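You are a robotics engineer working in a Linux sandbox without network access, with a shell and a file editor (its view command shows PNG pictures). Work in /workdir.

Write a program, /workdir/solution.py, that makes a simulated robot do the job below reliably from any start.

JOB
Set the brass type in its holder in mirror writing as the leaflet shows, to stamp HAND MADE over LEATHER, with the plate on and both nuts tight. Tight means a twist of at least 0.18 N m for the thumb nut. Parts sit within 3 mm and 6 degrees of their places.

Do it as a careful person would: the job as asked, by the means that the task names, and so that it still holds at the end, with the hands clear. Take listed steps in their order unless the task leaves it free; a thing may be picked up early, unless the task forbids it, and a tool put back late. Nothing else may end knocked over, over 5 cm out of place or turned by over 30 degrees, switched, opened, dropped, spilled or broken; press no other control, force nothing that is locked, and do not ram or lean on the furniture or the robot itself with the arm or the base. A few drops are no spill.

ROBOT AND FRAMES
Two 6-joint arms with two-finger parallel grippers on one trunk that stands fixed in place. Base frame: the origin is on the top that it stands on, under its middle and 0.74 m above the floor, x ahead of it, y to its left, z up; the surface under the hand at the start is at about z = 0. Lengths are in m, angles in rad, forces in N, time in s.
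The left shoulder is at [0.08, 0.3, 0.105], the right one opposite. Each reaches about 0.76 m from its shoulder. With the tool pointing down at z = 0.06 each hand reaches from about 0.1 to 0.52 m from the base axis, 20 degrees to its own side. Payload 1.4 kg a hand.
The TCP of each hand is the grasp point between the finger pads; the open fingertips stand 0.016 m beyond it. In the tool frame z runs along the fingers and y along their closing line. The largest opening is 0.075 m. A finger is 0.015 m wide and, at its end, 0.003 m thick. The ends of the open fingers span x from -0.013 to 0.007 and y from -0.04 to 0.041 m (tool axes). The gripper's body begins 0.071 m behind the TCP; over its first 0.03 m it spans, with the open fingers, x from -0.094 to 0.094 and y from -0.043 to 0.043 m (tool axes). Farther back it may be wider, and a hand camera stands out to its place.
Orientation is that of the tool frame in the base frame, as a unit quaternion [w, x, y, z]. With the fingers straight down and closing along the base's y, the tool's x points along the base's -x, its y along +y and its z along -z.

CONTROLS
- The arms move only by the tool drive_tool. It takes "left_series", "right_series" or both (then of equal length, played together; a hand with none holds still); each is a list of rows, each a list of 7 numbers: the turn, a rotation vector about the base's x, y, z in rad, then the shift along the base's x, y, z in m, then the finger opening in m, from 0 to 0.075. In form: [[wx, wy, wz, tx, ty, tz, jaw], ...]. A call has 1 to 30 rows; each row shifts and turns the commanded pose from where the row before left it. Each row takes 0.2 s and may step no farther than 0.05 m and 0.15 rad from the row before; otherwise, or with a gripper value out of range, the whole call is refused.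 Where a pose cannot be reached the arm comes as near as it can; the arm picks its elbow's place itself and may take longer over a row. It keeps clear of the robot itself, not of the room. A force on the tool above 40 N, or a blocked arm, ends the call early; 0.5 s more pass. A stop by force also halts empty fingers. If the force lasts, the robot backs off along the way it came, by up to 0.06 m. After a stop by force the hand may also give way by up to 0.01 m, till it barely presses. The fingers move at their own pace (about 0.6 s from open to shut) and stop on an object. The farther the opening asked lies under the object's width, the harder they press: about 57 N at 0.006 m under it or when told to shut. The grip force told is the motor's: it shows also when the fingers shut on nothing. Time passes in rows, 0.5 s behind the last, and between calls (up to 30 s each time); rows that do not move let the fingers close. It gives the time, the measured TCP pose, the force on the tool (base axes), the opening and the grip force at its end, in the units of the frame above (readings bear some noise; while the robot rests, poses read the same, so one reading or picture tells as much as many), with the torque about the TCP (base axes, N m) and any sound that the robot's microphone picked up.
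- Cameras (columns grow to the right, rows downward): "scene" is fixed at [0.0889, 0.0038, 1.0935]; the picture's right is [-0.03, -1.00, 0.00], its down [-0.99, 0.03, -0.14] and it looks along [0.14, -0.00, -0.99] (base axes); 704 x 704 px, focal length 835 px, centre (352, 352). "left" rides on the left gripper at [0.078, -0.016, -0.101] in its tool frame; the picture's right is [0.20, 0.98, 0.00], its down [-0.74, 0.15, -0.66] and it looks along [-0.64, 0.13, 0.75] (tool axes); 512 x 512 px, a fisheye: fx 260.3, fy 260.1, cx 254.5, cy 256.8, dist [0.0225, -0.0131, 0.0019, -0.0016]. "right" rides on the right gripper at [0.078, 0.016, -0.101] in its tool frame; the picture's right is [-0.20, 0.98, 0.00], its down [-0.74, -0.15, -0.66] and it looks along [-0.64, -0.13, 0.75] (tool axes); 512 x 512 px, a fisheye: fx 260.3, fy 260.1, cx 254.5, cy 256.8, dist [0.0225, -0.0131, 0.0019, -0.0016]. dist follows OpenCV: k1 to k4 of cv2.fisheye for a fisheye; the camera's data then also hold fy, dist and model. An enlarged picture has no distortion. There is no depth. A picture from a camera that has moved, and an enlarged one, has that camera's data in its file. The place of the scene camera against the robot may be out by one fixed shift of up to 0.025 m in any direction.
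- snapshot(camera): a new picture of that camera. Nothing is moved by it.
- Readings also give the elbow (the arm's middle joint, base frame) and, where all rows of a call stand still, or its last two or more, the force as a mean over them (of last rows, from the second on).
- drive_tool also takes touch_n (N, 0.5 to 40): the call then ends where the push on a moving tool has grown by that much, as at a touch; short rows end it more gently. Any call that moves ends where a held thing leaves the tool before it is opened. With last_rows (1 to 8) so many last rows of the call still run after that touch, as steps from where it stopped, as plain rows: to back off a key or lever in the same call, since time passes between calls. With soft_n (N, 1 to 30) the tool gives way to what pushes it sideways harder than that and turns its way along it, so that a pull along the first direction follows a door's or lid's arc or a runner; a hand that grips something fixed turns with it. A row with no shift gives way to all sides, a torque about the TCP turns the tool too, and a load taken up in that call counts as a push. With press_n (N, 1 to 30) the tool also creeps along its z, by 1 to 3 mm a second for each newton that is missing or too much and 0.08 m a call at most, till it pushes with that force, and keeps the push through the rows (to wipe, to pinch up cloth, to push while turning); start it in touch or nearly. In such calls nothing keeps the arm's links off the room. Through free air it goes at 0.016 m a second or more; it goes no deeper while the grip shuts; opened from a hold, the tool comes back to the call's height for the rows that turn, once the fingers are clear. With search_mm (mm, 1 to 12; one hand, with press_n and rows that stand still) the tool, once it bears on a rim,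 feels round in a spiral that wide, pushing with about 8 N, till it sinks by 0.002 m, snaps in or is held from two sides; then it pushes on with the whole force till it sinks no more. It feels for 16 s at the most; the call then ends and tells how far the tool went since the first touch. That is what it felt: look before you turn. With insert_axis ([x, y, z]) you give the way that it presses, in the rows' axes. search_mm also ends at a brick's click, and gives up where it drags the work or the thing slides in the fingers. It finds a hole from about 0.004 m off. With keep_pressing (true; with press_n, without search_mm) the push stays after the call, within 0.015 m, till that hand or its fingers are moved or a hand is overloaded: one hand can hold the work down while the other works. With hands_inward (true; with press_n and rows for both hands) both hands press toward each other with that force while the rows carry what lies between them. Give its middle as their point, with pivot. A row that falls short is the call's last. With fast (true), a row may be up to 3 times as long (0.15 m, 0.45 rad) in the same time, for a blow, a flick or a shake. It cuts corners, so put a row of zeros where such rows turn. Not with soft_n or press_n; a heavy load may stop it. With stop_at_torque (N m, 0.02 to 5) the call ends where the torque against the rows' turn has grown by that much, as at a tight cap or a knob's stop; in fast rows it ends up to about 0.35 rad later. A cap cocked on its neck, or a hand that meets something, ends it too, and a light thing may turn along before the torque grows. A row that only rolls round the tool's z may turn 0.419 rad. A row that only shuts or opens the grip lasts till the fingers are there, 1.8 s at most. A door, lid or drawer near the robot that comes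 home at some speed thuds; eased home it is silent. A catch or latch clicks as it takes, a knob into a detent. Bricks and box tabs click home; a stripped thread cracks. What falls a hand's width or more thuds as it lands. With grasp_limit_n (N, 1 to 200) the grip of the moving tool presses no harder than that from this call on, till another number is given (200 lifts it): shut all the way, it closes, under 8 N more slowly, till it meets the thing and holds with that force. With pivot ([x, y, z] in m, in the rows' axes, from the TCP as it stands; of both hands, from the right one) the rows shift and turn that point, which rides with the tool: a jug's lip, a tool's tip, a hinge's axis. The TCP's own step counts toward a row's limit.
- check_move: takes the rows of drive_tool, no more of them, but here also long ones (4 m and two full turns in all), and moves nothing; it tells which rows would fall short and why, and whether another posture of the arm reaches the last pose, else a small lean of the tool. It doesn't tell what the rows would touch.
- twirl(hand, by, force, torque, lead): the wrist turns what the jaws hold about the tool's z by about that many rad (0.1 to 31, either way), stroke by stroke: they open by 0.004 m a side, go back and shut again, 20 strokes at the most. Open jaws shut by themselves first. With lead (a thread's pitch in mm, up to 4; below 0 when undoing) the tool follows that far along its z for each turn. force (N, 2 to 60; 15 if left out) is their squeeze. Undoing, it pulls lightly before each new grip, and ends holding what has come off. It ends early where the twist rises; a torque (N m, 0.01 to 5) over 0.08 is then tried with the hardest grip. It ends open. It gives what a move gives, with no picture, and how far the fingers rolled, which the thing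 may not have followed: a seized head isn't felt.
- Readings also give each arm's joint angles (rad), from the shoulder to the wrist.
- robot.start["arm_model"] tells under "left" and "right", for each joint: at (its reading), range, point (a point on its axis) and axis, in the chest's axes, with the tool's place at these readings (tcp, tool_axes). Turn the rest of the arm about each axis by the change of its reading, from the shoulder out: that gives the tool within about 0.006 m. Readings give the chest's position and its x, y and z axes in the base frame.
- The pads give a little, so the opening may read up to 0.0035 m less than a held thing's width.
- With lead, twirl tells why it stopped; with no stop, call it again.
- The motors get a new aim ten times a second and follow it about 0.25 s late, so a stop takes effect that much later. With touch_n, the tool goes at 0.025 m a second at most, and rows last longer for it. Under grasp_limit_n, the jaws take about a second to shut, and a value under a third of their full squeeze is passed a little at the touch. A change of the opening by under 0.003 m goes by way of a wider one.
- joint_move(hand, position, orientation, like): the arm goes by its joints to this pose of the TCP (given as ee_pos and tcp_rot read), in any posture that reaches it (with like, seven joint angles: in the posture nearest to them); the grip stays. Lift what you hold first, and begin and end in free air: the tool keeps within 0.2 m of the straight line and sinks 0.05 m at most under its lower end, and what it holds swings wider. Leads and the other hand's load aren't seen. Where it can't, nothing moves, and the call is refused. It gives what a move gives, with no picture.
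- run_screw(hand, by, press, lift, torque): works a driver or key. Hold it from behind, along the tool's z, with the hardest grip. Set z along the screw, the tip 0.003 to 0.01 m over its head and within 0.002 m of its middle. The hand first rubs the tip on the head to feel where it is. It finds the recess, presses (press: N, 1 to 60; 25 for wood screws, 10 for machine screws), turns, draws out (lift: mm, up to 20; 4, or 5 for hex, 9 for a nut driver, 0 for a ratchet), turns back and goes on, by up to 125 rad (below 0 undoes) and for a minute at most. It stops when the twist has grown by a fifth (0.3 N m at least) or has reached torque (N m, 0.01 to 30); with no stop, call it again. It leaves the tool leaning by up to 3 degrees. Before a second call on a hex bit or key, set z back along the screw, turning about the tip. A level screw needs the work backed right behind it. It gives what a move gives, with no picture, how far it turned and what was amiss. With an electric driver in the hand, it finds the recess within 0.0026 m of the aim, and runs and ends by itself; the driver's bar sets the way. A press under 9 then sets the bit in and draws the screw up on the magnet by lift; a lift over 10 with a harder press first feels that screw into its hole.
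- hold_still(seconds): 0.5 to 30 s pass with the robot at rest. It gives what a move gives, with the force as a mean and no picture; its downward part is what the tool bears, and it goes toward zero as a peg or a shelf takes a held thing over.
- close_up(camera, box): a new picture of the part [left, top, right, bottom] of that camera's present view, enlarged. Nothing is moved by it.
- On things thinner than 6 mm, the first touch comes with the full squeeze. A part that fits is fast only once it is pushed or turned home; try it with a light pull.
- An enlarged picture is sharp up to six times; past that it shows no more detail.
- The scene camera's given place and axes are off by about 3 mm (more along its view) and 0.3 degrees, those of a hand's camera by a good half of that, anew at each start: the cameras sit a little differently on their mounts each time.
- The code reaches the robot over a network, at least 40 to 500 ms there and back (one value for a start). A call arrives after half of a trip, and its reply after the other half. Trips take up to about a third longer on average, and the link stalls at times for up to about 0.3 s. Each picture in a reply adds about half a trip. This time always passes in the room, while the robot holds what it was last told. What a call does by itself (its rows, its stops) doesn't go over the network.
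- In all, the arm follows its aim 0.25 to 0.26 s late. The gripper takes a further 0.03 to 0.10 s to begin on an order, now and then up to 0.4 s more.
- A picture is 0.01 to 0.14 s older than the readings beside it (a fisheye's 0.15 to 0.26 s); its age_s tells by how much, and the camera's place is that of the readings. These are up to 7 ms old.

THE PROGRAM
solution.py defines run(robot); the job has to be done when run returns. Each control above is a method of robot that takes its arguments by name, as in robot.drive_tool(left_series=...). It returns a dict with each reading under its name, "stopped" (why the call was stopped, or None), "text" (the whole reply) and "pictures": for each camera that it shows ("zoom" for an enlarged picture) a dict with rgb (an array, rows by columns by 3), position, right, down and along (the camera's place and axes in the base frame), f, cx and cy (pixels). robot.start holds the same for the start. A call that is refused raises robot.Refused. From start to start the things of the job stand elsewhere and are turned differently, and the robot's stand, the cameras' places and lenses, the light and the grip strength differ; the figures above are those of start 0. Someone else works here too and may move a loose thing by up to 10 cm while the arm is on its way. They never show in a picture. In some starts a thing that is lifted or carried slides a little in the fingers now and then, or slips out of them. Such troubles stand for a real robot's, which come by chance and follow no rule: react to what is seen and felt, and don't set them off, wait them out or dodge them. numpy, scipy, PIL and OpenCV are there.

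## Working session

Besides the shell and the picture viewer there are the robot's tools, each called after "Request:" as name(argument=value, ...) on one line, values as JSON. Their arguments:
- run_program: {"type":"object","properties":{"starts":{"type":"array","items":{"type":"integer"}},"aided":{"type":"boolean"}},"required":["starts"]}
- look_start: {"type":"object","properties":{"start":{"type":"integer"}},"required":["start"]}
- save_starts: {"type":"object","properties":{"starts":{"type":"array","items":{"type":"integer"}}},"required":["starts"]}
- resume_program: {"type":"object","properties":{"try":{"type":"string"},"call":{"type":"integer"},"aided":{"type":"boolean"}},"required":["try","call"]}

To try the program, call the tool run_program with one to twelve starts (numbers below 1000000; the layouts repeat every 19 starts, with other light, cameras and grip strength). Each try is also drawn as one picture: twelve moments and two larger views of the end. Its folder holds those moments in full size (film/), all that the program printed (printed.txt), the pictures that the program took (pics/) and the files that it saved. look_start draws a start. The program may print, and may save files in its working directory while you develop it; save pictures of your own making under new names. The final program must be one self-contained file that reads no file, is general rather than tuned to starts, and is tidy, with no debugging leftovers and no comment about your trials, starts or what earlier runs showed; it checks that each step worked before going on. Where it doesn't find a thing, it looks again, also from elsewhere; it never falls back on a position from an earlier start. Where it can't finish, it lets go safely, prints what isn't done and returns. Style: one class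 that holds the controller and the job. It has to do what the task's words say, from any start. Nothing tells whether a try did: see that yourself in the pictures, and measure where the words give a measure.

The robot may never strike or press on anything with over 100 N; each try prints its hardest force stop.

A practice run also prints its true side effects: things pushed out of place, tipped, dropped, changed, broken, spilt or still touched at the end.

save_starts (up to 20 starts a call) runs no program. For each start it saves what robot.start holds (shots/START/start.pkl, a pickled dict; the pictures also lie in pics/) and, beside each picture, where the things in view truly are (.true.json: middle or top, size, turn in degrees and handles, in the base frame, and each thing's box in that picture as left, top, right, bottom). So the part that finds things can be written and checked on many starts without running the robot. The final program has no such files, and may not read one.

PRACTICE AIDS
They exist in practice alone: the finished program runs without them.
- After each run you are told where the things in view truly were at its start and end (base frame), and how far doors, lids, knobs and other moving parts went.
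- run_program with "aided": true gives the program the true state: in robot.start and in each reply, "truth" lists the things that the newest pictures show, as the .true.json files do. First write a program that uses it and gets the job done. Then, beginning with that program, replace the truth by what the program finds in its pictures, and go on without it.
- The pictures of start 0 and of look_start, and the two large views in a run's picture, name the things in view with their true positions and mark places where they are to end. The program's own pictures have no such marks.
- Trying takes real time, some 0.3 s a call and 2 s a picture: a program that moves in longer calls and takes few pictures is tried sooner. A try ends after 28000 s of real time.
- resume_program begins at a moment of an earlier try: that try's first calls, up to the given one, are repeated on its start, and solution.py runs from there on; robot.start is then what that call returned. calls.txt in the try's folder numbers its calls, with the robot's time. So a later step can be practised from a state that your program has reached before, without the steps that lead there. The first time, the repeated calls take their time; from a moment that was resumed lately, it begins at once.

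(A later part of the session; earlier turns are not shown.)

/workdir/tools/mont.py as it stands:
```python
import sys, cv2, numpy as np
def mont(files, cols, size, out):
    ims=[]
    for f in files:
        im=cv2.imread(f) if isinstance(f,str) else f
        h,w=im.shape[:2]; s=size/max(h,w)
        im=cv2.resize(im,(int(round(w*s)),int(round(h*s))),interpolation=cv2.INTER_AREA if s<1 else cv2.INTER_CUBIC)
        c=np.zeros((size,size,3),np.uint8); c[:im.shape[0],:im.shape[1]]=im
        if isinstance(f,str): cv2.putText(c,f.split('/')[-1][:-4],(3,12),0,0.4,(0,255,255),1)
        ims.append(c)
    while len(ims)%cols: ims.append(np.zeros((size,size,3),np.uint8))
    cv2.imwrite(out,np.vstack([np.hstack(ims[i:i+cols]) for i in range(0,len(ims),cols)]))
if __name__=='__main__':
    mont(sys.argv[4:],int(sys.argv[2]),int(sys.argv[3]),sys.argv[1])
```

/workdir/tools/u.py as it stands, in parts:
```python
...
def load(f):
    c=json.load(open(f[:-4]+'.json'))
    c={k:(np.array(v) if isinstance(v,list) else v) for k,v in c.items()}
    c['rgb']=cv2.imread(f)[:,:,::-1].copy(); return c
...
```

```bash
cd /workdir && cat src/e_find.py; cat dev/notes.py dev/full.py tools/build.sh tools/lib.py tools/state.py
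```

```text
# ---------------------------------------------------------------- finding the parts

AT_REST = ((0.003, 0.003, 0.001), (0.8, 0.8, 6))     # the doubt (m, degrees) about a part on a known floor
FROM_HAND = ((0.004, 0.004, 0.002), (1, 1, 6))
ASKEW = (0.006, 8)


def resting(corners, R, xy, floor):
    """The pose of a part with the turn R that stands on the floor."""
    return pose(R, (*xy[:2], floor - (corners @ R[2]).min()))


def headings(R, span, step):
    return [rz(a) @ R for a in np.radians(np.arange(0, span, step))]


def levelled(T):
    """The nearest pose with its z straight up."""
    return pose(swing(T[:3, 2], UP) @ T[:3, :3], T[:3, 3])


def beyond(T, half, points):
    """How far the points lie outside a rectangle round the pose T (below zero inside it)."""
    return (abs(apply(inv(T), points)[..., :2]) - half).max(-1)


def glyph_images(cell=0.0004, half=0.0068):
    n, images = round(2 * half / cell), {}
    for letter, outlines in OUTLINES.items():
        image = np.zeros((8 * n, 8 * n), np.float32)
        cv2.fillPoly(image, [np.round((o + half) / cell * 8).astype(np.int32) for o in outlines], 1.0)
        images[letter] = cv2.GaussianBlur(cv2.resize(image, (n, n), interpolation=cv2.INTER_AREA), (0, 0), 0.8)
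    return images


GLYPH_IMAGES = glyph_images()


def read_letter(view, T):
    """The letters that a piece's face may bear, as (likeness, letter, pose), the likeliest first."""
    found = []
    for quarter in range(4):
        turned = T @ pose(rz(quarter * np.pi / 2))
        face, _ = flatten(view, turned @ shift(z=PIECE_FACE), (-0.0078, -0.0078), (0.0079, 0.0079), 0.0004)
        found += [(float(cv2.matchTemplate(face[..., 0] + face[..., 1], glyph, cv2.TM_CCOEFF_NORMED).max()),
                   letter, turned) for letter, glyph in GLYPH_IMAGES.items()]
    return sorted(found, key=lambda f: -f[0])


def brassiness(image):
    """How much each colour is like brass, or like brass that glares (0 to 1)."""
    red, green, blue = np.moveaxis(image, -1, 0)
    yellow = np.clip(((red - blue) / (red + green + blue + 40) - 0.02) / 0.05, 0, 1) * (green > 0.6 * red)
    return np.maximum(yellow, np.clip((np.minimum(red, green) - 200) / 25, 0, 1))


def colours(view, points):
    return sample(view.smooth, pixels(view, points)[None])[0]


def brass_spots(view, z, masks):
    """The middles, at the height z, of the piece-sized patches of brass in the view's part of the table."""
    cell = 0.002
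    image, shown = flatten(view, shift(z=z), view.low, view.high, cell, masks)
    brass = brassiness(image) * shown
    near, around = cv2.GaussianBlur(brass, (0, 0), 3), cv2.blur(brass, (41, 41))
    j, i = np.nonzero((near == cv2.dilate(near, np.ones((7, 7)))) & (near > 0.2) & (around < 0.45))
    return at_height(np.c_[i, j] * cell + view.low, z)[np.argsort(-near[j, i])]


def brass_match(view, T):
    """How much of a piece's outline is filled with brass, and how much of the strip round it."""
    inside = apply(T, box_corners(*[np.linspace(-h, h, 5) for h in (0.0065, 0.0065, 0.0105)]))
    around = apply(T, box_corners(*[np.linspace(-h, h, 7) for h in (0.0105, 0.0115, 0.015)]))
    around = around[~covered(view, placed(T, PIECES[None].solids, 0.001) + view.decoys, around)]
    shown = [points[in_sight(view, points)] for points in (inside, around)]
    return [float(brassiness(colours(view, points)).mean()) if len(points) else 0.0 for points in shown]


def fit_piece(view, T, prior, width):
    """Fits a piece near the pose T, with its letter if that can be read; its score tells how well."""
    fit = refine([view], PIECES[None], T, upright_spread(T, *prior), width)
    fit.letter, bonus = None, 0.0
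    if fit.pose[:3, 2] @ unit(view.pose[:3, 3] - T[:3, 3]) > 0.35 and fit.share > 0.4:
        likeness, letter, _ = (guesses := read_letter(view, fit.pose))[0]
        bonus = 0.2 if likeness > 0.72 else -0.15
        if bonus > 0:
            fit = best_of(refine([view], PIECES[letter], B, upright_spread(B, *prior), width / 2)
                          for other, same, B in guesses[:4] if same == letter and other > likeness - 0.05)
            fit.letter = letter
    inside, outside = brass_match(view, fit.pose)
    fit.score = fit.share * min(1, inside / 0.3) * min(1, fit.count / 80) + bonus + 0.3 * (inside - 1) - 0.6 * outside
    return fit


def fit_nut(view, T, prior, width):
    """Fits a nut near the pose T; its score tells how well, and how free of colour its upper half is."""
    fit = refine([view], NUT, T, upright_spread(T, *prior), width)
    upper = apply(fit.pose, at_height(ring(0.008), 0)) + 0.003 * UP
    colour = np.median(colours(view, upper), axis=0)
    tint = float(np.ptp(colour) / (colour.sum() + 40))
    fit.letter, fit.score = None, fit.share * min(1, fit.count / 80) - 4 * max(0, tint - 0.09)
    return fit


def floor_under(slab, points):
    return np.where(beyond(slab, SLAB_HALF, points) < 0, SLAB_TOP, 0.0)


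def floors_at(view, slab, spot, margin):
    """The heights on which a small part that shows at this spot may rest."""
    return [floor for floor, way in ((0.0, -1), (SLAB_TOP, 1))
            if way * beyond(slab, SLAB_HALF, along_ray(view, spot, floor + 0.01)) < margin]


def part_at(view, kind, spot, floors, reach, prior):
    """The piece or nut at rest that shows near this spot."""
    cell = max(min(pixel_size(view, spot), 0.0007), 0.0004, reach / 40)
    best = Record(score=-1.0)
    for turns in kind.turns:
        for floor in floors:
            poses = [resting(kind.corners, R, along_ray(view, spot, floor + 0.01), floor) for R in turns]
            for _, T in search(view, kind.shape, poses, reach, cell, 2, 80):
                best = max(best, kind.fit(view, T, prior, 2 * cell), key=lambda fit: fit.score)
        if best.score > 0.85 and best.letter:
            break
    return best


def part_askew(view, kind, spot, reach):
    """The piece or nut that shows near this spot at any height, tipped any way about a level axis."""
    best = Record(score=-1.0)
    for z in (0.014, 0.028, 0.042, 0.056):
        middle = along_ray(view, spot, z)
        if in_sight(view, middle + box_corners(*[(-0.007, 0.007)] * 3)).any():
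            for _, T in search(view, kind.shape, [pose(R, middle) for R in kind.tumbles], reach, 0.0009, 8, 70):
                best = max(best, kind.fit(view, T, ASKEW, 0.0018), key=lambda fit: fit.score)
    return best


def nut_spots(view, z):
    """The places at the height z in the view's part of the table that show a nut's outline, as (score, place)."""
    found, bare, size = [], changed(view, blockers=[]), view.high - view.low
    counts = np.ceil(size / 0.09).astype(int)
    for middle in at_height((np.argwhere(np.ones(counts)) + 0.5) / counts * size + view.low, z):
        for turns in NUT_KIND.turns:
            poses = [pose(R, middle) for R in turns]
            found += search(bare, NUT, poses, 0.05, max(0.0007, pixel_size(view, middle)), 2, 70, alone=0.011)
    return [(score, T[:3, 3]) for score, T in found if score > 0.1 and in_sight(view, T[None, :3, 3] + 0.005 * UP)[0]]


def part_for(kind, fit, askew=False):
    return Record(kind=kind, pose=fit.pose, letter=fit.letter, askew=askew, seen_close=False)


def outlines_of(parts, grow):
    return [s for part in parts for s in placed(part.pose, part.kind.shape.solids, grow)]


def small_parts(views, slab):
    """The pieces and nuts that the views show at rest on the slab or the mat."""
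    parts = []

    def add(view, kind, spot, reach):
        if not covered(view, outlines_of(parts, 0.003), spot[None])[0]:
            fit = part_at(view, kind, spot, floors_at(view, slab, spot, 0.006), reach, AT_REST)
            if fit.score > kind.least_score and all(apart(fit.pose, p.pose) > 0.015 for p in parts):
                parts.append(part_for(kind, fit))

    for view in views:
        for spot in brass_spots(view, 0.02, view.blockers):
            add(view, PIECE_KIND, spot, 0.014)
    spots = [(score, spot, view) for view in views for score, spot in nut_spots(view, 0.012)]
    for score, spot, view in sorted(spots, key=lambda s: -s[0])[:40]:
        add(view, NUT_KIND, spot, 0.005)
    return parts


def stray_part(view, kind, known):
    """A part of this kind, other than the known ones, that the view shows askew or on top of something; or None."""
    masks = view.decoys + outlines_of(known, 0.002)
    if kind is PIECE_KIND:
        spots = brass_spots(view, 0.0, masks)
    else:
        spots = [spot for _, spot in sorted(nut_spots(view, 0.022) + nut_spots(view, 0.042), key=lambda s: -s[0])]
    for spot in [spot for spot in spots if not covered(view, masks, spot[None])[0]][:3]:
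        fit = part_askew(view, kind, spot, 0.014)
        note("askew", kind.name, spot.round(3), "%.2f" % fit.score)
        if fit.score > kind.least_score + 0.05 and distance(masks, fit.pose[None, :3, 3])[0] > 0.002:
            return part_for(kind, fit, askew=True)
    return None


def find_slab(view):
    """The slab, as high or low as it seems to the camera."""
    poses = [pose(rz(np.radians(a)), (0.33, 0, SLAB_TOP + dz)) for dz in (0, -0.015, 0.015) for a in range(-110, -69)]
    return best_of(refine([view], SLAB, T, spread(0.015, (0.1, 0.1, 2)), 0.006)
                   for _, T in search(view, SLAB, poses, 0.25, 0.004))


def find_leaflet(view, slab):
    poses = [slab @ pose(rz(np.radians(a)), (0, 0.18, -SLAB_TOP)) for a in range(-15, 16)]
    return best_of(refine([view], LEAFLET, T, spread((0.02, 0.02, 0.001), (0.5, 0.2, 2)), 0.005)
                   for _, T in search(view, LEAFLET, poses, 0.15, 0.004))


def bedded(view, slab, T):
    """The holder that shows at T, as it comes to rest on the slab, the mat or both."""
    bottom = box_corners(np.linspace(-0.14, 0.14, 57), np.linspace(-0.033, 0.033, 9), (0,))
    for _ in range(2):
        T = levelled(T)
        points = apply(T, bottom)
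        plane = linprog([0, 0, 1], -at_height((points - T[:3, 3])[:, :2], 1), -floor_under(slab, points),
                        bounds=(None, None)).x
        T = pose(swing(UP, unit(np.r_[-plane[:2], 1])) @ T[:3, :3], along_ray(view, T[:3, 3], plane[2] + HOLDER_THICKNESS))
    return T


def find_long_part(view, tiles, shape, slab, span, rest=shift(z=0.027)):
    """The fits of the holder or the plate that lie about as high and as tilted as the pose rest."""
    fits = []
    poses = [pose(R, (*slab[:2, 3], rest[2, 3])) for R in headings(rest[:3, :3], 180, 1.5)]
    for _, T in search(changed(view, blockers=[]), shape, poses, 0.36, 0.003, 8, masks=view.blockers):
        coarse = refine([view], shape, T, spread((0.01, 0.01, 0.008), (3, 4, 2)), 0.004)
        near = [tile for tile in tiles if in_view(tile, pixels(tile, apply(coarse.pose, shape.points))).mean() > 0.15]
        for R in headings(np.eye(3), span, 180) if near and coarse.share > 0.3 else ():
            B = coarse.pose @ pose(R)
            fits.append(refine(near, shape, B, spread((0.01, 0.01, 0.005), (3, 4, 2)), 0.0015))
            fits[-1].views = near
    return [fit for fit in fits if fit.count > 0.2 * len(shape.points)]


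def find_near(view, shape, T, metres, degrees, tries):
    """A large part that is about that far from the pose T."""
    guesses = np.r_[np.zeros((1, 4)), np.random.default_rng(0).normal(size=(tries, 4))]
    poses = [shift(z=metres * g[0]) @ T @ pose(turn(np.radians(degrees) * g[1:])) for g in guesses]
    cell = max(pixel_size(view, T[:3, 3]), metres / 8)
    return best_of(refine([view], shape, B, spread(metres, degrees), 2.5 * cell, T)
                   for _, B in search(view, shape, poses, 3 * metres, cell, 2 + tries // 40))


def find_plate(view, tiles, slab):
    """The plate, on its bars or wherever else it has come to lie; or None."""
    for rest in (shift(z=0.027), shift(z=0.045), pose(rx(0.4), 0.028 * UP), pose(rx(-0.4), 0.028 * UP)):
        fit = best_of(fit for fit in find_long_part(view, tiles, PLATE, slab, 180, rest) if blueness(view, fit.pose) > 0.12)
        note("plate", round(fit.share, 2), fit.share and fit.pose[:3, 3].round(3))
        if fit.share > 0.6:
            plate = part_for(PLATE_KIND, changed(fit, letter=None), angle(fit.pose[:3, 2], UP) > 0.04)
            plate.on_bars = not plate.askew and apart(fit.pose, slab @ shift(y=0.075, z=0.015)) < 0.025
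            if plate.on_bars:
                plate.pose = levelled(pose(fit.pose[:3, :3], along_ray(view, fit.pose[:3, 3], PLATE_ON_BARS)))
            return plate
    return None


def blueness(view, T):
    """How blue the plate's middle bar is, if it has the pose T."""
    red, green, blue = colours(view, apply(T, box_corners(np.linspace(-0.1, 0.1, 15), (0,), (0,)))).T
    return float(np.median((blue - red) / (red + green + blue + 40)))


def fit_plate(view, T, prior, width):
    fit = refine([view], PLATE, T, upright_spread(T, *prior), width)
    fit.letter, fit.score = None, fit.share
    return fit


# ---- dev only
import time, os, pickle, traceback
MMDEG=np.array([1e3]*3+[180/np.pi]*3)
DEV=Record(t=0,n=0,t0=time.time(),robot=None,keep=set(),truth=None)
np.set_printoptions(suppress=True,linewidth=200)
def note(*a):
    with open('log.txt','a') as f: print('%d %.0f/%.0f'%(DEV.n,DEV.t,time.time()-DEV.t0),*a,file=f)
def tool_note(T): return 'pitch %.0f side %.0f head %.0f'%(np.degrees(math.atan2(-T[2,0],-T[2,2])),np.degrees(math.asin(T[2,1])),np.degrees(math.atan2(T[1,0],T[0,0])))
def shot(name,view,items):
    im=cv2.resize(np.ascontiguousarray(view.rgb[:,:,::-1]),None,fx=1.5,fy=1.5,interpolation=cv2.INTER_CUBIC)
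    for (shape,T),col in zip(items,itertools.cycle([(0,0,255),(0,255,0)])):
        P=seen_edges(view,shape,T)[0]
        for p in (pixels(view,apply(T,P))+.5)*1.5-.5 if len(P) else (): cv2.circle(im,tuple(np.round(p*8).astype(int)),9,col,-1,cv2.LINE_AA,3)
    cv2.imwrite('s%04d_%s.jpg'%(DEV.n,name),im,[1,85])
    if name in DEV.keep or name.endswith('bad'): pickle.dump(({k:v for k,v in vars(view).items() if k!='smooth'},[T for _,T in items]),open('v%04d_%s.pkl'%(DEV.n,name),'wb'))
class Spy:
    def __init__(s,r): s.r=r; s.start=r.start; s.Refused=r.Refused
    def __getattr__(s,k):
        def f(**kw):
            r=getattr(s.r,k)(**kw); DEV.n+=1; DEV.t=r.get('time_s',DEV.t); DEV.last=r
            with open('raw.pkl','ab') as fh: pickle.dump((DEV.n,k,kw,{a:b for a,b in r.items() if a not in('pictures','truth')}),fh)
            return r
        return f
def run(robot):
    if 'BLOB' in globals():
        job=TypeSetter.__new__(TypeSetter); job.robot=Spy(robot); job.arms=[Record(held=None),Record(held=None)]; job.random=np.random.default_rng(0); job.doubted=[]; job.last_trouble=None; restore(job,BLOB)
    else: job=TypeSetter(Spy(robot))
    try: main(job)
    except Exception: note(traceback.format_exc()); print('CRASH',traceback.format_exc()[-600:])
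def main(job):
    if 'BLOB' in globals(): job.swing_aside=lambda:None; job.survey=lambda:job.__dict__.pop('survey')
    job.run()
def said(r): return ' | '.join(l for l in r['text'].split('\n') if not l.startswith(('left_','right_','time_s','chest')))[:500]
KINDS={k.name:k for k in (PIECE_KIND,NUT_KIND,PLATE_KIND)}
def pack(p): return p and {**{k:v for k,v in vars(p).items() if k!='view'},'kind':p.kind.name}
def unpack(d): return d and Record(**{'askew':False,'seen_close':False,**d,'kind':KINDS[d['kind']]})
def dump(job):
    d={k:v for k,v in vars(job).items() if k not in('robot','arms','parts','plate','random','swing_aside','survey')}
    d.update(parts=[pack(p) for p in job.parts],plate=pack(job.plate),arms=[{**vars(a),'held':None,'lens':changed(a.lens,rgb=None,smooth=None)} for a in job.arms],n=DEV.n)
    pickle.dump(d,open('state%04d.pkl'%DEV.n,'wb'))
def restore(job,blob):
    import base64
    d=pickle.loads(base64.b64decode(blob)); DEV.n=d.pop('n')
    for a,x in zip(job.arms,d.pop('arms')): vars(a).update(x)
    vars(job).update(d); job.parts=[unpack(p) for p in d['parts']]; job.plate=unpack(d['plate'])
_step=TypeSetter.step
def step(self): dump(self); _step(self)
TypeSetter.step=step
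DEV.keep={'held','rel','nut','plate','sweep','blocked'}
PATIENCE=10
_att=TypeSetter.attempt
def attempt(s,*a):
    if time.time()-DEV.t0>3600: raise RuntimeError('wall clock')
    return _att(s,*a)
TypeSetter.attempt=attempt
#!/bin/sh
# build.sh [dev files...]: dev build;  build.sh final: the clean program
cd /workdir
if [ "$1" = final ]; then cat src/head.py src/[a-z]_*.py | grep -vE '^\s*(note|shot)\(' > solution.py
else cat src/head.py src/[a-z]_*.py dev/notes.py "$@" > solution.py; fi
python3 -c "import ast;ast.parse(open('/workdir/solution.py').read())" && wc -l solution.py
import os; os.environ['OMP_NUM_THREADS']='1'; os.environ['OPENBLAS_NUM_THREADS']='1'
import glob, sys, pickle, json, time
sys.path.insert(0,'/workdir/tools')
from mont import mont
from u import load
_src=''.join(open(_f).read() for _f in ['/workdir/src/head.py']+sorted(glob.glob('/workdir/src/[a-z]_*.py')))
_f='/tmp/cat_src.py'; open(_f,'w').write(_src); exec(compile(_src,_f,'exec'))
def quatR(q): return Rotation.from_quat([q[1],q[2],q[3],q[0]]).as_matrix()
def draw(view,shape,T,size=400,pad=1.3,im=None,col=(0,255,0)):
    P,_,_=seen_edges(view,shape,T); P=P if len(P) else shape.points; uv=pixels(view,apply(T,P)); ok=in_view(view,uv)
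    if ok.any(): uv=uv[ok]
    c=(uv.min(0)+uv.max(0))/2; h=max((uv.max(0)-uv.min(0)).max()/2*pad,10); s=size/(2*h)
    M=np.array([[s,0,size/2-s*c[0]],[0,s,size/2-s*c[1]]]); im=cv2.warpAffine(np.ascontiguousarray(view.rgb[:,:,::-1]),M,(size,size),flags=cv2.INTER_CUBIC)
    im=(255*(im/255.)**0.75).astype(np.uint8)
    for p in uv@M[:,:2].T+M[:,2]: cv2.circle(im,tuple(np.round(p*8).astype(int)),7,(0,0,255),-1,cv2.LINE_AA,3)
    return im
def label(im,t): cv2.putText(im,str(t),(3,im.shape[0]-6),0,.45,(0,255,255),1); return im
def closed(o,z): return at_height(np.r_[o,o[:1]],z)

np.set_printoptions(precision=4,suppress=True,linewidth=170)
def scenes(): return dict(sorted({int(f.split('start')[1].split('/')[0]):f for f in glob.glob('/workdir/runs/00[78]_start*/log.pkl')}.items()))
MMDEG=np.array([1e3]*3+[180/np.pi]*3); VERB=[0]
def note(*a):
    if VERB[0]: print(*a,flush=True)
def shot(*a): pass
def tool_note(T): return 'pitch %.0f side %.0f head %.0f'%(np.degrees(math.atan2(-T[2,0],-T[2,2])),np.degrees(math.asin(T[2,1])),np.degrees(math.atan2(T[1,0],T[0,0])))
def loadv(f):
    d,Ts=pickle.load(open(f,'rb')); v=Record(**d); v.smooth=cv2.GaussianBlur(v.rgb.astype(np.float32),(0,0),0.7); return v,Ts
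def crop(v,p,half,size,items=(),gamma=.55):
    """camera-fixed crop round world point p; half in m"""
    c=pixels(v,np.array([p]))[0]; s=size/(2*half/pixel_size(v,p)); M=np.array([[s,0,size/2-s*c[0]],[0,s,size/2-s*c[1]]])
    im=cv2.warpAffine(np.ascontiguousarray(v.rgb[:,:,::-1]),M,(size,size),flags=cv2.INTER_CUBIC); im=(255*(im/255.)**gamma).astype(np.uint8)
    for (shape,T),col in zip(items,[(0,0,255),(0,255,0)]*9):
        P,_,ex=seen_edges(v,shape,T)
        for q,e in zip(pixels(v,apply(T,P))@M[:,:2].T+M[:,2],ex): cv2.circle(im,tuple(np.round(q*8).astype(int)),8,col if e==1 else (255,255,0),-1,cv2.LINE_AA,3)
    return im
exec(open('/workdir/tools/lib.py').read())
import base64
f=sys.argv[1]; d=pickle.load(open(f,'rb'))
if 'lens' not in d['arms'][0]:
    st=pickle.load(open('/workdir/shots/%s/start.pkl'%f.split('start')[1].split('/')[0],'rb'))
    for a in d['arms']: a['lens']=changed(view_of(st['pictures'][a['name']]),rgb=None,smooth=None)
open('/workdir/dev/state.py','w').write("BLOB=%r\n"%base64.b64encode(pickle.dumps(d)).decode())
```

```bash
cd /workdir && cat runs/022_start13/log.txt | cut -c1-200 | head -80; ls runs/022_start13
```

```text
12 5/28 plate 0.88 [ 0.435 -0.014  0.022]
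12 5/39 holder [0.86, 0.62, 0.56, 0.38, 0.41, 0.48, 0.38, 0.43]
12 5/39 holder votes -2.08 of 5
12 5/58 survey ['piece', 'nut'] [('A', [0.274, -0.13, 0.024]), ('H', [0.186, -0.164, 0.013]), ('H', [0.274, -0.256, 0.025]), ('*', [0.226, 0.299, 0.013]), ('*', [0.272, 0.299, 0.025]), ('B', [0.326, -
12 5/58 travel left 40 least 0.055
15 40/89 cal left 0 share 0.92 843 [14.1  1.5  4.9  0.1 -2.9 -0.6]
15 40/90 cal left 1 share 0.42 82 [ -0.2 -20.1   9.5  -0.3  -0.1   0.3]
15 40/90 travel left 39 least 0.062
18 52/104 cal left 0 share 0.94 859 [-7.  -1.  -5.6 -0.   0.9 -0.2]
18 52/105 cal left 1 share 0.99 843 [ 4.5  3.6 -6.5  1.5 -0.3 -0.1]
18 52/105 travel left 24 least -0.020
18 52/105 TROUBLE there is no free way for the hand
18 52/105 travel left 27 least 0.082
30 60/134 plate 0.86 [ 0.435 -0.014  0.023]
30 60/144 holder [0.85, 0.55, 0.86, 0.38, 0.4, 0.38, 0.35, 0.39]
30 60/156 survey ['piece', 'nut'] [('B', [0.326, -0.343, 0.025]), ('A', [0.274, -0.13, 0.025]), ('H', [0.186, -0.164, 0.013]), ('H', [0.274, -0.256, 0.025]), ('*', [0.225, 0.299, 0.013]), ('*', [0.272
30 60/156 travel left 32 least 0.082
33 93/185 cal left 0 share 0.74 793 [-2.7 -2.6  0.9  0.   0.3 -0.3]
33 93/186 cal left 1 share 0.63 686 [ -6.7  -9.2 -14.3   1.6   1.4  -1.4]
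33 93/186 travel left 33 least 0.016
36 103/198 cal left 0 share 0.87 870 [ 6.  -4.3  8.5 -0.7 -1.4  0.5]
36 103/199 cal left 1 share 0.78 111 [-0.7 -3.3 17.1  2.   0.6 -1.9]
36 103/199 travel left 18 least -0.006
36 103/199 TROUBLE there is no free way for the hand
36 103/199 travel left 40 least 0.030
49 115/228 plate 0.86 [ 0.435 -0.014  0.022]
49 115/233 holder [0.85, 0.55, 0.84, 0.4, 0.38, 0.41, 0.36, 0.38]
49 115/244 survey ['piece', 'nut'] [('B', [0.326, -0.343, 0.025]), ('A', [0.274, -0.13, 0.024]), ('H', [0.186, -0.164, 0.013]), ('H', [0.274, -0.256, 0.025]), ('*', [0.225, 0.299, 0.013]), ('*', [0.27
49 115/244 travel left 32 least 0.080
52 143/269 cal left 0 share 0.77 791 [-0.2  0.1 -0.3 -0.2  0.2  0.4]
52 143/270 cal left 1 share 0.63 688 [ -5.  -13.6 -16.1   1.6   1.9  -1.3]
52 143/270 travel left 33 least 0.015
55 153/283 cal left 0 share 0.88 871 [ 6.3 -5.4  9.1 -0.9 -1.4  0.5]
55 153/283 cal left 1 share 0.79 108 [-3.8 -4.1 16.7  0.7  1.1 -2.6]
55 153/283 travel left 18 least -0.009
55 153/283 TROUBLE there is no free way for the hand
55 153/283 travel left 40 least 0.031
68 164/314 plate 0.87 [ 0.435 -0.014  0.022]
68 164/319 holder [0.85, 0.55, 0.87, 0.39, 0.38, 0.37, 0.37, 0.41]
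68 164/334 survey ['piece', 'nut'] [('B', [0.326, -0.343, 0.025]), ('A', [0.274, -0.13, 0.024]), ('H', [0.186, -0.164, 0.013]), ('H', [0.274, -0.256, 0.025]), ('*', [0.225, 0.299, 0.013]), ('*', [0.27
68 164/334 travel left 32 least 0.081
71 197/362 cal left 0 share 0.77 795 [ 0.4 -0.2  0.9 -0.1  0.1 -0.3]
71 197/364 cal left 1 share 0.65 689 [ -6.8 -12.  -13.    1.7   1.7  -1.3]
71 197/364 travel left 33 least 0.015
74 208/378 cal left 0 share 0.87 871 [ 5.1 -4.7  7.8 -1.  -1.5  0.5]
74 208/378 cal left 1 share 0.78 107 [-1.4 -3.4 14.5  1.6  1.2 -1.7]
74 208/379 travel left 18 least -0.008
74 208/379 TROUBLE there is no free way for the hand
74 208/379 travel left 40 least 0.028
87 220/411 plate 0.86 [ 0.435 -0.014  0.023]
87 220/419 holder [0.85, 0.55, 0.87, 0.39, 0.39, 0.39, 0.38, 0.41]
87 220/436 survey ['piece', 'nut'] [('B', [0.326, -0.343, 0.025]), ('A', [0.274, -0.13, 0.024]), ('H', [0.186, -0.164, 0.013]), ('H', [0.274, -0.256, 0.025]), ('*', [0.225, 0.299, 0.013]), ('*', [0.27
87 220/437 travel left 32 least 0.080
90 259/468 cal left 0 share 0.70 791 [ 0.1  0.8 -0.8 -0.5 -0.   0.1]
90 259/470 cal left 1 share 0.64 690 [ -4.4 -14.6 -16.    1.5   2.3  -1.5]
90 259/470 travel left 33 least 0.015
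93 270/483 cal left 0 share 0.88 870 [ 5.6 -5.6  8.9 -1.  -1.5  0.4]
93 270/483 cal left 1 share 0.82 101 [-3.3 -4.  15.5  1.8  1.3 -2.4]
93 270/484 travel left 18 least -0.008
93 270/484 TROUBLE there is no free way for the hand
93 270/484 travel left 40 least 0.031
106 281/514 plate 0.86 [ 0.435 -0.014  0.023]
106 281/521 holder [0.85, 0.49, 0.86, 0.38, 0.45, 0.37, 0.41, 0.39]
106 281/540 survey ['piece', 'nut'] [('B', [0.326, -0.343, 0.025]), ('A', [0.274, -0.13, 0.024]), ('H', [0.186, -0.164, 0.013]), ('H', [0.274, -0.256, 0.025]), ('*', [0.225, 0.299, 0.013]), ('*', [0.2
106 281/541 travel left 32 least 0.080
109 320/571 cal left 0 share 0.73 795 [-0.  -0.4 -0.1 -0.4  0.1 -0.1]
109 320/573 cal left 1 share 0.62 689 [ -5.8 -13.9 -15.7   1.4   2.3  -1.7]
109 320/573 travel left 33 least 0.015
112 331/584 cal left 0 share 0.88 870 [ 5.8 -5.4  9.7 -1.  -1.6  0.4]
112 331/586 cal left 1 share 0.81 105 [-4.3 -1.7 16.4  0.   1.4 -1. ]
112 331/586 travel left 18 least -0.009
112 331/586 TROUBLE there is no free way for the hand
112 331/586 travel left 40 least 0.030
125 343/615 plate 0.86 [ 0.435 -0.014  0.023]
125 343/622 holder [0.85, 0.55, 0.71, 0.39, 0.41, 0.37, 0.38, 0.4]
125 343/640 survey ['piece', 'nut'] [('B', [0.326, -0.343, 0.025]), ('A', [0.274, -0.13, 0.024]), ('H', [0.186, -0.164, 0.013]), ('H', [0.274, -0.256, 0.025]), ('*', [0.226, 0.299, 0.012]), ('*', [0.2
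125 343/640 travel left 32 least 0.081
128 381/672 cal left 0 share 0.77 793 [ 0.1  0.1 -0.2 -0.2 -0.   0.4]
128 381/673 cal left 1 share 0.64 687 [ -5.2 -13.2 -14.9   1.2   1.7  -0.8]
128 381/673 travel left 33 least 0.015
calls.txt
film
film.png
log.txt
pics
printed.txt
raw.pkl
s0015_cal.jpg
s0018_cal.jpg
s0033_cal.jpg
s0036_cal.jpg
s0052_cal.jpg
s0055_cal.jpg
s0071_cal.jpg
s0074_cal.jpg
s0090_cal.jpg
s0093_cal.jpg
s0109_cal.jpg
s0112_cal.jpg
s0128_cal.jpg
s0131_cal.jpg
s0147_cal.jpg
s0150_cal.jpg
s0166_cal.jpg
s0169_cal.jpg
s0185_cal.jpg
s0188_cal.jpg
solution.py
```

```bash
cd /workdir && grep -vE " (same|travel|holder share|held near|above|width|cal |over|held letter|down off|held share|relocate|seated|eased|seat )" runs/022_start0/log.txt | cut -c1-170 | tail -130
```

```text
12 5/33 plate 0.86 [ 0.427 -0.103  0.026]
12 5/41 holder [0.96, 0.35, 0.96, 0.27, 0.3, 0.33, 0.37, 0.2]
12 5/42 holder votes -1.82 of 8
12 5/58 survey [] [('piece', [0.199, -0.312, 0.009]), ('E', [0.193, -0.35, 0.012]), ('M', [0.2, -0.229, 0.012]), ('N', [0.211, -0.194, 0.012]), ('A', [0.174, -0.009, 0.01
25 73/141 calibrated [1 1 1 1 1 1 1 1 1 1 1 1] [  8.  10.   8.   1. -38. -47.  11.   7.   5.  -4.  -6.   0.   7. -14.   3.   2.   0.  -1.  -2.  -2.  -3.]
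25 73/141 holder votes 4.22 of 6
40 128/213 calibrated [1 1 1 1 1 1 1 1 1 1 1 1] [  7.   2.  11.  20.   4.  17.  12.  -1.   2.   1. -12.  -2. -10.  -6.   1.   2.   1.  -2.   1.   5.   2.]
40 128/213 holder votes 4.74 of 6
40 128/214 take T right moves 1 cost 0.43 [ 0.36  -0.038  0.024] tool pitch 21 side 0 head -156
53 155/254 take E right moves 1 cost 0.35 [ 0.365 -0.08   0.024] tool pitch 21 side 0 head -125
66 178/290 take M right moves 1 cost 0.40 [ 0.2   -0.229  0.012] tool pitch 14 side 1 head -113
79 200/328 take E right moves 1 cost 0.43 [0.363 0.011 0.024] tool pitch 21 side 1 head -71
92 222/365 take A right moves 1 cost 0.47 [ 0.174 -0.009  0.012] tool pitch 14 side 0 head -91
95 229/372 home in [ 2.5  0.4  1.9 -0.1 -0.2  0.2]
106 249/406 take A right moves 1 cost 0.49 [ 0.417 -0.419  0.025] tool pitch 29 side 0 head 126
119 276/449 take N right moves 1 cost 0.70 [ 0.211 -0.194  0.012] tool pitch -0 side 0 head -97
132 299/488 take E right moves 1 cost 1.01 [ 0.193 -0.35   0.012] tool pitch -13 side 1 head 177
146 333/537 take * left moves 1 cost 1.02 [0.492 0.201 0.012] tool pitch 21 side -0 head -172
159 360/579 take * left moves 1 cost 0.58 [0.489 0.012 0.012] tool pitch 29 side -0 head 163
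162 368/588 home in [-2.2  1.  -2.8  0.1 -0.6 -0. ]
178 396/637 take D left moves 1 cost 0.83 [0.179 0.187 0.012] tool pitch 14 side 0 head -123
191 424/682 take A left moves 1 cost 0.96 [0.364 0.236 0.024] tool pitch 14 side 0 head -85
215 474/775 take R left moves 1 cost 1.09 [0.488 0.134 0.012] tool pitch 14 side -1 head 113
218 481/783 home in [-2.4  0.8 -2.6 -0.4 -0.2  0. ]
234 509/839 take D left moves 2 cost 2.12 [0.283 0.227 0.024] tool pitch 7 side -0 head 102
240 522/857 stage 0 [0.17  0.095 0.012] tip 0 pitch 7 side 0 head -150
244 532/873 set down at [-0.3 -0.4 -0.5  0.1 -0.1 -0.2]
247 535/878 take D left moves 1 cost 0.73 [0.171 0.096 0.013] tool pitch 29 side 0 head 31
279 598/1002 TROUBLE a piece does not go into its pocket
297 617/1051 plate 0.85 [ 0.427 -0.103  0.026]
297 617/1072 holder [0.7, 0.9, 0.4, 0.45, 0.35, 0.4, 0.29, 0.28, 0.29, 0.29, 0.36, 0.37, 0.32, 0.35, 0.28, 0.27]
297 617/1086 survey [] [('piece', [0.199, -0.312, 0.009]), ('B', [0.329, -0.433, 0.025]), ('piece', [0.508, -0.415, 0.008]), ('F', [0.328, -0.337, 0.024]), ('piece', [0.5
297 617/1087 take piece left moves 2 cost 3.11 [0.309 0.089 0.02 ] tool pitch 44 side 0 head 100
299 659/1126 TROUBLE a piece is not where it was
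312 676/1165 plate 0.84 [ 0.427 -0.103  0.026]
312 676/1189 holder [0.7, 0.89, 0.41, 0.45, 0.33, 0.39, 0.29, 0.28, 0.29, 0.3, 0.35, 0.37, 0.33, 0.36, 0.29, 0.29]
312 676/1207 survey ['piece'] [('piece', [0.199, -0.312, 0.009]), ('B', [0.329, -0.433, 0.025]), ('piece', [0.508, -0.415, 0.008]), ('F', [0.328, -0.337, 0.025]), ('piece
314 718/1251 askew piece [0.314 0.008 0.   ] 0.47
314 718/1260 askew piece [0.276 0.01  0.   ] 0.53
314 718/1272 askew piece [0.316 0.09  0.   ] 0.64
314 718/1272 sweep [0.3   0.096] [('piece', True, [0.315, 0.091, 0.056])]
314 718/1273 take piece left moves 3 cost 5.19 [0.315 0.091 0.056] tool pitch 51 side -14 head -124
316 753/1315 TROUBLE a piece is not where it was
328 771/1357 plate 0.85 [ 0.427 -0.103  0.026]
328 771/1382 holder [0.7, 0.89, 0.4, 0.45, 0.35, 0.41, 0.28, 0.29, 0.27, 0.27, 0.36, 0.37, 0.32, 0.33, 0.28, 0.28]
328 771/1400 survey ['piece'] [('piece', [0.199, -0.312, 0.009]), ('B', [0.329, -0.433, 0.025]), ('piece', [0.508, -0.415, 0.008]), ('F', [0.328, -0.337, 0.024]), ('piece
330 812/1434 sweep [0.3   0.096] [('nut', False, [0.315, 0.09, 0.016])]
332 820/1443 sweep [0.425 0.097] []
334 824/1449 sweep [ 0.301 -0.029] []
337 834/1460 sweep [0.175 0.07 ] []
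340 844/1473 sweep [0.299 0.221] []
343 856/1486 sweep [ 0.229 -0.504] []
345 859/1491 sweep [ 0.379 -0.503] []
348 869/1502 sweep [ 0.427 -0.178] []
350 874/1509 sweep [ 0.529 -0.502] []
352 881/1518 sweep [0.5   0.047] []
354 885/1524 sweep [ 0.427 -0.178] []
356 890/1532 sweep [ 0.427 -0.178] []
358 896/1540 sweep [ 0.427 -0.178] []
360 899/1545 sweep [ 0.427 -0.178] []
363 909/1557 sweep [ 0.427 -0.178] []
365 916/1567 sweep [ 0.427 -0.178] []
367 924/1577 sweep [ 0.427 -0.178] []
370 935/1589 sweep [ 0.427 -0.178] []
372 943/1599 sweep [ 0.427 -0.178] []
374 950/1607 sweep [ 0.427 -0.178] []
377 960/1618 sweep [ 0.427 -0.178] []
379 963/1623 sweep [ 0.427 -0.178] []
382 972/1633 sweep [ 0.427 -0.178] []
384 976/1639 sweep [ 0.427 -0.178] []
384 976/1641 take piece right moves 3 cost 5.31 [ 0.51  -0.03   0.008] tool pitch 29 side -0 head -174
390 990/1662 stage 1 [ 0.162 -0.215  0.008] tip 0 pitch 30 side -0 head -90
394 1001/1677 set down at [-1.9  0.4 -1.5 -0.1 -0.   0.4]
397 1005/1684 take piece right moves 2 cost 3.64 [ 0.162 -0.21   0.008] tool pitch -29 side 0 head -90
403 1018/1703 stage 0 [0.44  0.087 0.026] tip 22 pitch 44 side 0 head 180
407 1028/1716 set down at [-2.3  0.4 -1.4 -0.4 -0.2  0.3]
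412 1043/1732 take L left moves 1 cost 1.55 [0.436 0.087 0.025] tool pitch 29 side 0 head -180
439 1095/1828 take piece left moves 3 cost 5.32 [ 0.199 -0.312  0.009] tool pitch 44 side 7 head 89
442 1106/1842 home in [-0.7  2.6 -1.6 -0.4 -0.3 -0.1]
446 1111/1852 stage 2 [ 0.172 -0.175  0.009] tip 0 pitch 40 side 8 head 83
450 1120/1866 set down at [-4.9  0.2  1.  -0.1 -0.6  0.1]
453 1123/1873 take piece left moves 2 cost 3.26 [ 0.172 -0.183  0.009] tool pitch 37 side -0 head -179
456 1133/1885 home in [-21.6  -0.3 -22.5  -0.    0.1  -0.3]
457 1134/1886 home in [-21.6  -0.2 -22.4  -0.    0.1  -0.3]
458 1136/1888 TROUBLE the fingers did not get round a piece
472 1149/1926 plate 0.85 [ 0.427 -0.103  0.026]
472 1149/1950 holder [0.66, 0.88, 0.4, 0.45, 0.42, 0.44, 0.29, 0.28, 0.27, 0.28, 0.32, 0.34, 0.34, 0.33, 0.38, 0.37]
472 1149/1966 survey ['piece'] [('piece', [0.174, -0.178, 0.009]), ('B', [0.329, -0.433, 0.025]), ('piece', [0.508, -0.415, 0.008]), ('F', [0.328, -0.337, 0.025]), ('K', 
474 1190/2006 askew piece [0.314 0.006 0.   ] 0.40
474 1190/2012 askew piece [0.276 0.01  0.   ] 0.46
474 1190/2021 askew piece [0.314 0.09  0.   ] 0.62
474 1190/2021 sweep [0.3   0.096] [('piece', True, [0.314, 0.091, 0.056])]
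475 1221/2048 take piece right moves 3 cost 5.13 [0.314 0.091 0.056] tool pitch 44 side 1 head -129
478 1231/2066 TROUBLE a piece is not where it was
491 1247/2105 plate 0.84 [ 0.427 -0.103  0.026]
491 1247/2125 holder [0.67, 0.87, 0.38, 0.41, 0.42, 0.45, 0.29, 0.29, 0.28, 0.27, 0.33, 0.33, 0.32, 0.35, 0.38, 0.38]
491 1247/2137 survey ['piece'] [('piece', [0.174, -0.178, 0.009]), ('B', [0.329, -0.433, 0.025]), ('piece', [0.508, -0.415, 0.008]), ('F', [0.328, -0.337, 0.025]), ('K', 
493 1289/2167 askew piece [0.314 0.006 0.   ] 0.43
493 1289/2172 askew piece [0.276 0.01  0.   ] 0.46
493 1289/2183 askew piece [0.314 0.09  0.   ] 0.64
493 1289/2183 sweep [0.3   0.096] [('piece', True, [0.315, 0.091, 0.056])]
493 1289/2185 take piece left moves 3 cost 5.44 [0.315 0.091 0.056] tool pitch 44 side -14 head -128
495 1318/2215 TROUBLE a piece is not where it was
507 1334/2245 plate 0.85 [ 0.427 -0.103  0.026]
507 1334/2271 holder [0.66, 0.88, 0.39, 0.4, 0.42, 0.45, 0.29, 0.3, 0.27, 0.29, 0.33, 0.32, 0.33, 0.34, 0.28, 0.27]
507 1334/2283 survey ['piece'] [('piece', [0.174, -0.178, 0.009]), ('B', [0.329, -0.433, 0.025]), ('piece', [0.508, -0.415, 0.008]), ('F', [0.328, -0.337, 0.024]), ('K', 
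509 1375/2315 askew piece [0.314 0.008 0.   ] 0.47
509 1375/2322 askew piece [0.276 0.01  0.   ] 0.46
509 1375/2330 askew piece [0.316 0.088 0.   ] 0.60
509 1375/2330 sweep [0.3   0.096] [('piece', True, [0.315, 0.092, 0.056])]
509 1375/2333 take piece left moves 2 cost 3.84 [ 0.174 -0.178  0.009] tool pitch 37 side 0 head 180
512 1408/2354 home in [-21.7   0.3 -21.1  -0.1   0.4  -0.2]
513 1410/2355 home in [-21.7   0.3 -21.1  -0.1   0.4  -0.2]
514 1412/2357 TROUBLE the fingers did not get round a piece
528 1425/2383 plate 0.85 [ 0.427 -0.103  0.026]
528 1425/2402 holder [0.67, 0.87, 0.38, 0.4, 0.42, 0.44, 0.3, 0.29, 0.27, 0.28, 0.33, 0.34, 0.32, 0.33, 0.28, 0.27]
528 1425/2414 survey [] [('piece', [0.174, -0.178, 0.009]), ('B', [0.329, -0.433, 0.025]), ('piece', [0.508, -0.415, 0.008]), ('F', [0.328, -0.337, 0.024]), ('K', [0.386,
528 1425/2416 take piece left moves 2 cost 4.33 [ 0.174 -0.178  0.009] tool pitch 37 side -0 head 180
532 1475/2447 home in [ -7.5  -0.5 -10.6   0.3   0.1  -0.1]
533 1478/2448 home in [ -6.9  -0.2 -11.2   0.2   0.1   0.2]
534 1480/2449 TROUBLE the fingers did not get round a piece
```

```bash
cd /workdir && awk '$1>=244 && $1<=283' runs/022_start0/log.txt | cut -c1-170; ls runs/022_start0 | grep -E "s02[4-8]"; awk '$1>=450 && $1<=459' runs/022_start0/log.txt | cut -c1-170; sed -n 455,458p runs/022_start0/calls.txt | cut -c1-300
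```

```text
244 532/873 set down at [-0.3 -0.4 -0.5  0.1 -0.1 -0.2]
247 535/878 relocate D D score 1.12 [1.2 0.6 3.9 0.2 0.1 0.9] 
247 535/878 above 3.8 moved [1.3 0.5 0. ]
247 535/878 take D left moves 1 cost 0.73 [0.171 0.096 0.013] tool pitch 29 side 0 head 31
247 535/878 travel left 26 least 0.022
249 542/887 relocate D D score 1.01 [ 4.7 -2.3  1.  -0.8 -1.3 -0.2] 
249 542/887 above 0.8 moved [-6.  -1.   0.2]
250 545/889 down off [ 0.9  0.3  1.  -0.4 -0.   0. ]
251 546/891 width 15.1 of 15.9
253 548/896 held near 0.80
253 548/896 held share 0.91 n 252 [-1.8  -0.07  1.13  0.33  1.15  0.34] y -0.07
253 548/896 held letter D D 0.75
253 548/896 seat (0.019, 0.017) pitch 29 side -1 head 90
253 548/896 travel left 14 least 0.014
255 553/905 same 0.86 of 0.91 [-0.01  0.06  0.02 -0.03 -0.05  0.01]
255 553/906 holder share 0.79 311 [ 1.35 -0.83 -0.29 -0.02 -0.27 -0.17]
256 556/909 over [-0.2 -0.4 15.3 -0.  -0.1  0.2] (-1, -1) 0.0038
257 560/917 eased [-0.6 -1.6  7.5  0.2 -0.4 -0. ]
260 562/925 same 0.89 of 0.91 [-0.03  0.05 -0.01 -0.04 -0.07  0.04]
260 562/926 holder share 0.80 303 [-0.88  1.37  0.53  0.06  0.13  0.17]
261 565/929 over [ 0.7 -0.3 14.2  0.5 -0.2 -0.2] (-1, 1) 0.0047
262 569/937 eased [ 1.7 -0.8  6.4 -0.1 -0.7  0.1]
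265 571/944 same 0.86 of 0.91 [-0.    0.04  0.   -0.04 -0.07  0.02]
265 571/945 holder share 0.78 327 [ 0.55 -1.38 -0.35  0.14  0.02 -0.15]
266 574/948 over [ 0.1  0.9 11.3  0.4 -0.5 -0.1] (1, 1) -0.0013
267 578/956 eased [ 1.8  0.  10.4  0.3 -0.8  0.1]
270 580/965 same 0.84 of 0.91 [-0.02  0.06  0.01 -0.03 -0.04  0.02]
270 580/965 holder share 0.76 301 [ 0.43 -0.17 -0.06  0.04 -0.19 -0.07]
271 583/969 over [ 1.8  0.  11.2  0.5 -0.1  0.1] (1, -1) 0.0033
272 587/976 eased [ 3.   1.6  6.7  0.4 -0.8 -0.1]
275 589/984 same 0.90 of 0.91 [-0.04  0.03 -0.03  0.   -0.06 -0.  ]
275 589/985 holder share 0.81 306 [-1.25  1.4   0.2  -0.27  0.16  0.25]
276 592/988 over [ 1.1  1.  14.7  0.5 -0.4  0.2] (-1, -1) 0.0065
277 596/996 eased [ 0.8 -0.1  6.3  0.4 -0.6 -0.1]
279 598/1002 TROUBLE a piece does not go into its pocket
280 600/1005 travel left 9 least 0.029
s0240_held.jpg
s0242_held.jpg
s0247_rel.jpg
s0249_rel.jpg
s0253_held.jpg
s0255_sight.jpg
s0258_blocked.jpg
s0260_sight.jpg
s0263_blocked.jpg
s0265_sight.jpg
s0268_blocked.jpg
s0270_sight.jpg
s0273_blocked.jpg
s0275_sight.jpg
s0278_blocked.jpg
450 1120/1866 set down at [-4.9  0.2  1.  -0.1 -0.6  0.1]
453 1123/1872 relocate None None score 0.90 [ 6.9  1.  -0.2  0.1  0.9  0.3] 
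453 1123/1872 above 1.0 moved [ 0.4 -8.7  0.1]
453 1123/1873 take piece left moves 2 cost 3.26 [ 0.172 -0.183  0.009] tool pitch 37 side -0 head -179
453 1123/1873 travel left 18 least 0.009
455 1130/1881 relocate None H score 0.89 [-8.7 -1.7 -9.2  0.6  0.8 -0.2] 
455 1130/1881 above -0.7 moved [7.8 8.6 0.1]
456 1133/1885 home in [-21.6  -0.3 -22.5  -0.    0.1  -0.3]
457 1134/1886 home in [-21.6  -0.2 -22.4  -0.    0.1  -0.3]
458 1136/1888 down off [-21.5  -0.2 -22.4  -0.    0.1  -0.3]
458 1136/1888 TROUBLE the fingers did not get round a piece
459 1138/1890 travel left 45 least 0.013
455 1130.1 s close_up
456 1133.3 s drive_tool
457 1134.3 s drive_tool
458 1136.2 s drive_tool
```

```bash
cd /workdir && python3 - <<'E'
import pickle
f=open('runs/022_start0/raw.pkl','rb'); R=[]
try:
    while 1: R.append(pickle.load(f))
except EOFError: pass
for n,k,kw,r in R:
    if n in (456,457,532): print(n,k,r['text'][:1500]); print()
E
```

```text
456 drive_tool time_s: 1133.3
left_ee_pos: [0.1726, -0.1749, 0.059]
left_tcp_rot: [0.385, -0.039, 0.922, -0.021]
left_contact_force: [-0.2, -1.0, 0.4]
left_torque: [0.01, -0.03, -0.02]
left_grip_width: 0.027
left_finger_force: 0.1
left_joint angles: [1.517, 0.82, 0.0, 1.009, 1.246, 2.36, 1.574]
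left_elbow: [0.0708, 0.0871, 0.2849]
left hand out of reach, approached as far as the arm can: row 5 (row 5: the arm would meet the robot's body; short by 0.009 m and 0.0 rad)
right_ee_pos: [-0.0229, -0.6578, 0.125]
right_tcp_rot: [0.095, 0.775, 0.614, -0.118]
right_contact_force: [0.7, -0.1, -0.3]
right_torque: [0.0, 0.0, -0.01]
right_grip_width: 0.0266
right_finger_force: 0.0
right_joint angles: [-1.799, 0.25, 0.0, 1.536, 1.052, 1.571, 0.003]
right_elbow: [0.0411, -0.3829, 0.3608]
left joints allow a turn about the tool's z of: [0.698, -0.349]
chest position: [0.0, -0.0001, 0.1049]
chest axes: [[1.0, 0.0, 0.0], [0.0, 1.0, 0.0], [0.0, 0.0, 1.0]]

457 drive_tool time_s: 1134.3
left_ee_pos: [0.1726, -0.1748, 0.0589]
left_tcp_rot: [0.385, -0.039, 0.922, -0.021]
left_contact_force: [-0.1, -0.6, 0.8]
left_torque: [0.0, 0.0, -0.01]
left_grip_width: 0.027
left_finger_force: 0.0
left_joint angles: [1.517, 0.82, 0.0, 1.009, 1.246, 2.36, 1.574]
left_elbow: [0.0708, 0.0871, 0.2849]
left hand out of reach, approached as far as the arm can: row 1 (row 1: the arm would meet the robot's body; short by 0.003 m and 0.0 rad)
right_ee_pos: [-0.0229, -0.6578, 0.125]
right_tcp_rot: [0.095, 0.775, 0.614, -0.118]
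right_contact_force: [-0.5, 0.3, 0.8]
right_torque: [0.01, 0.0, 0.01]
right_grip_width: 0.0266
right_finger_force: 0.2
right_joint angles: [-1.799, 0.25, 0.0, 1.536, 1.052, 1.571, 0.003]
right_elbow: [0.0411, -0.3829, 0.3608]
left joints allow a turn about the tool's z of: [0.698, -0.349]
chest position: [0.0, -0.0001, 0.1049]
chest axes: [[1.0, 0.0, 0.0], [0.0, 1.0, 0.0], [0.0, 0.0, 1.0]]

532 drive_tool time_s: 1475.4
left_ee_pos: [0.1687, -0.1768, 0.0409]
left_tcp_rot: [0.328, -0.029, 0.944, -0.028]
left_contact_force: [-0.3, 3.1, -0.4]
left_torque: [-0.01, -0.01, 0.02]
left_grip_width: 0.0266
left_finger_force: 0.1
left_joint angles: [1.485, 0.803, 0.0, 1.073, 1.155, 2.234, 1.51]
left_elbow: [0.0781, 0.0909, 0.2879]
left hand out of reach, approached as far as the arm can: row 6 (row 6: the arm would meet the robot's body; short by 0.01 m and 0.0 rad)
right_ee_pos: [-0.0258, -0.6613, 0.1199]
right_tcp_rot: [0.095, 0.774, 0.615, -0.114]
right_contact_force: [-0.4, -0.5, 0.6]
right_torque: [-0.06, 0.01, 0.0]
right_grip_width: 0.0266
right_finger_force: 0.0
right_joint angles: [-1.806, 0.272, 0.0, 1.527, 1.047, 1.56, -0.007]
right_elbow: [0.0389, -0.3881, 0.359]
left joints allow a turn about the tool's z of: [0.873, -0.524]
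chest position: [0.0, -0.0001, 0.1049]
chest axes: [[1.0, 0.0, 0.0], [0.0, 1.0, 0.0], [0.0, 0.0, 1.0]]
```

```bash
cd /workdir && python3 tools/mont.py /tmp/m.png 3 520 runs/022_start0/s0253_held.jpg runs/022_start0/s0255_sight.jpg runs/022_start0/s0258_blocked.jpg runs/022_start0/s0263_blocked.jpg runs/022_start0/s0268_blocked.jpg runs/022_start0/s0278_blocked.jpg
```

```text
(no output)
```

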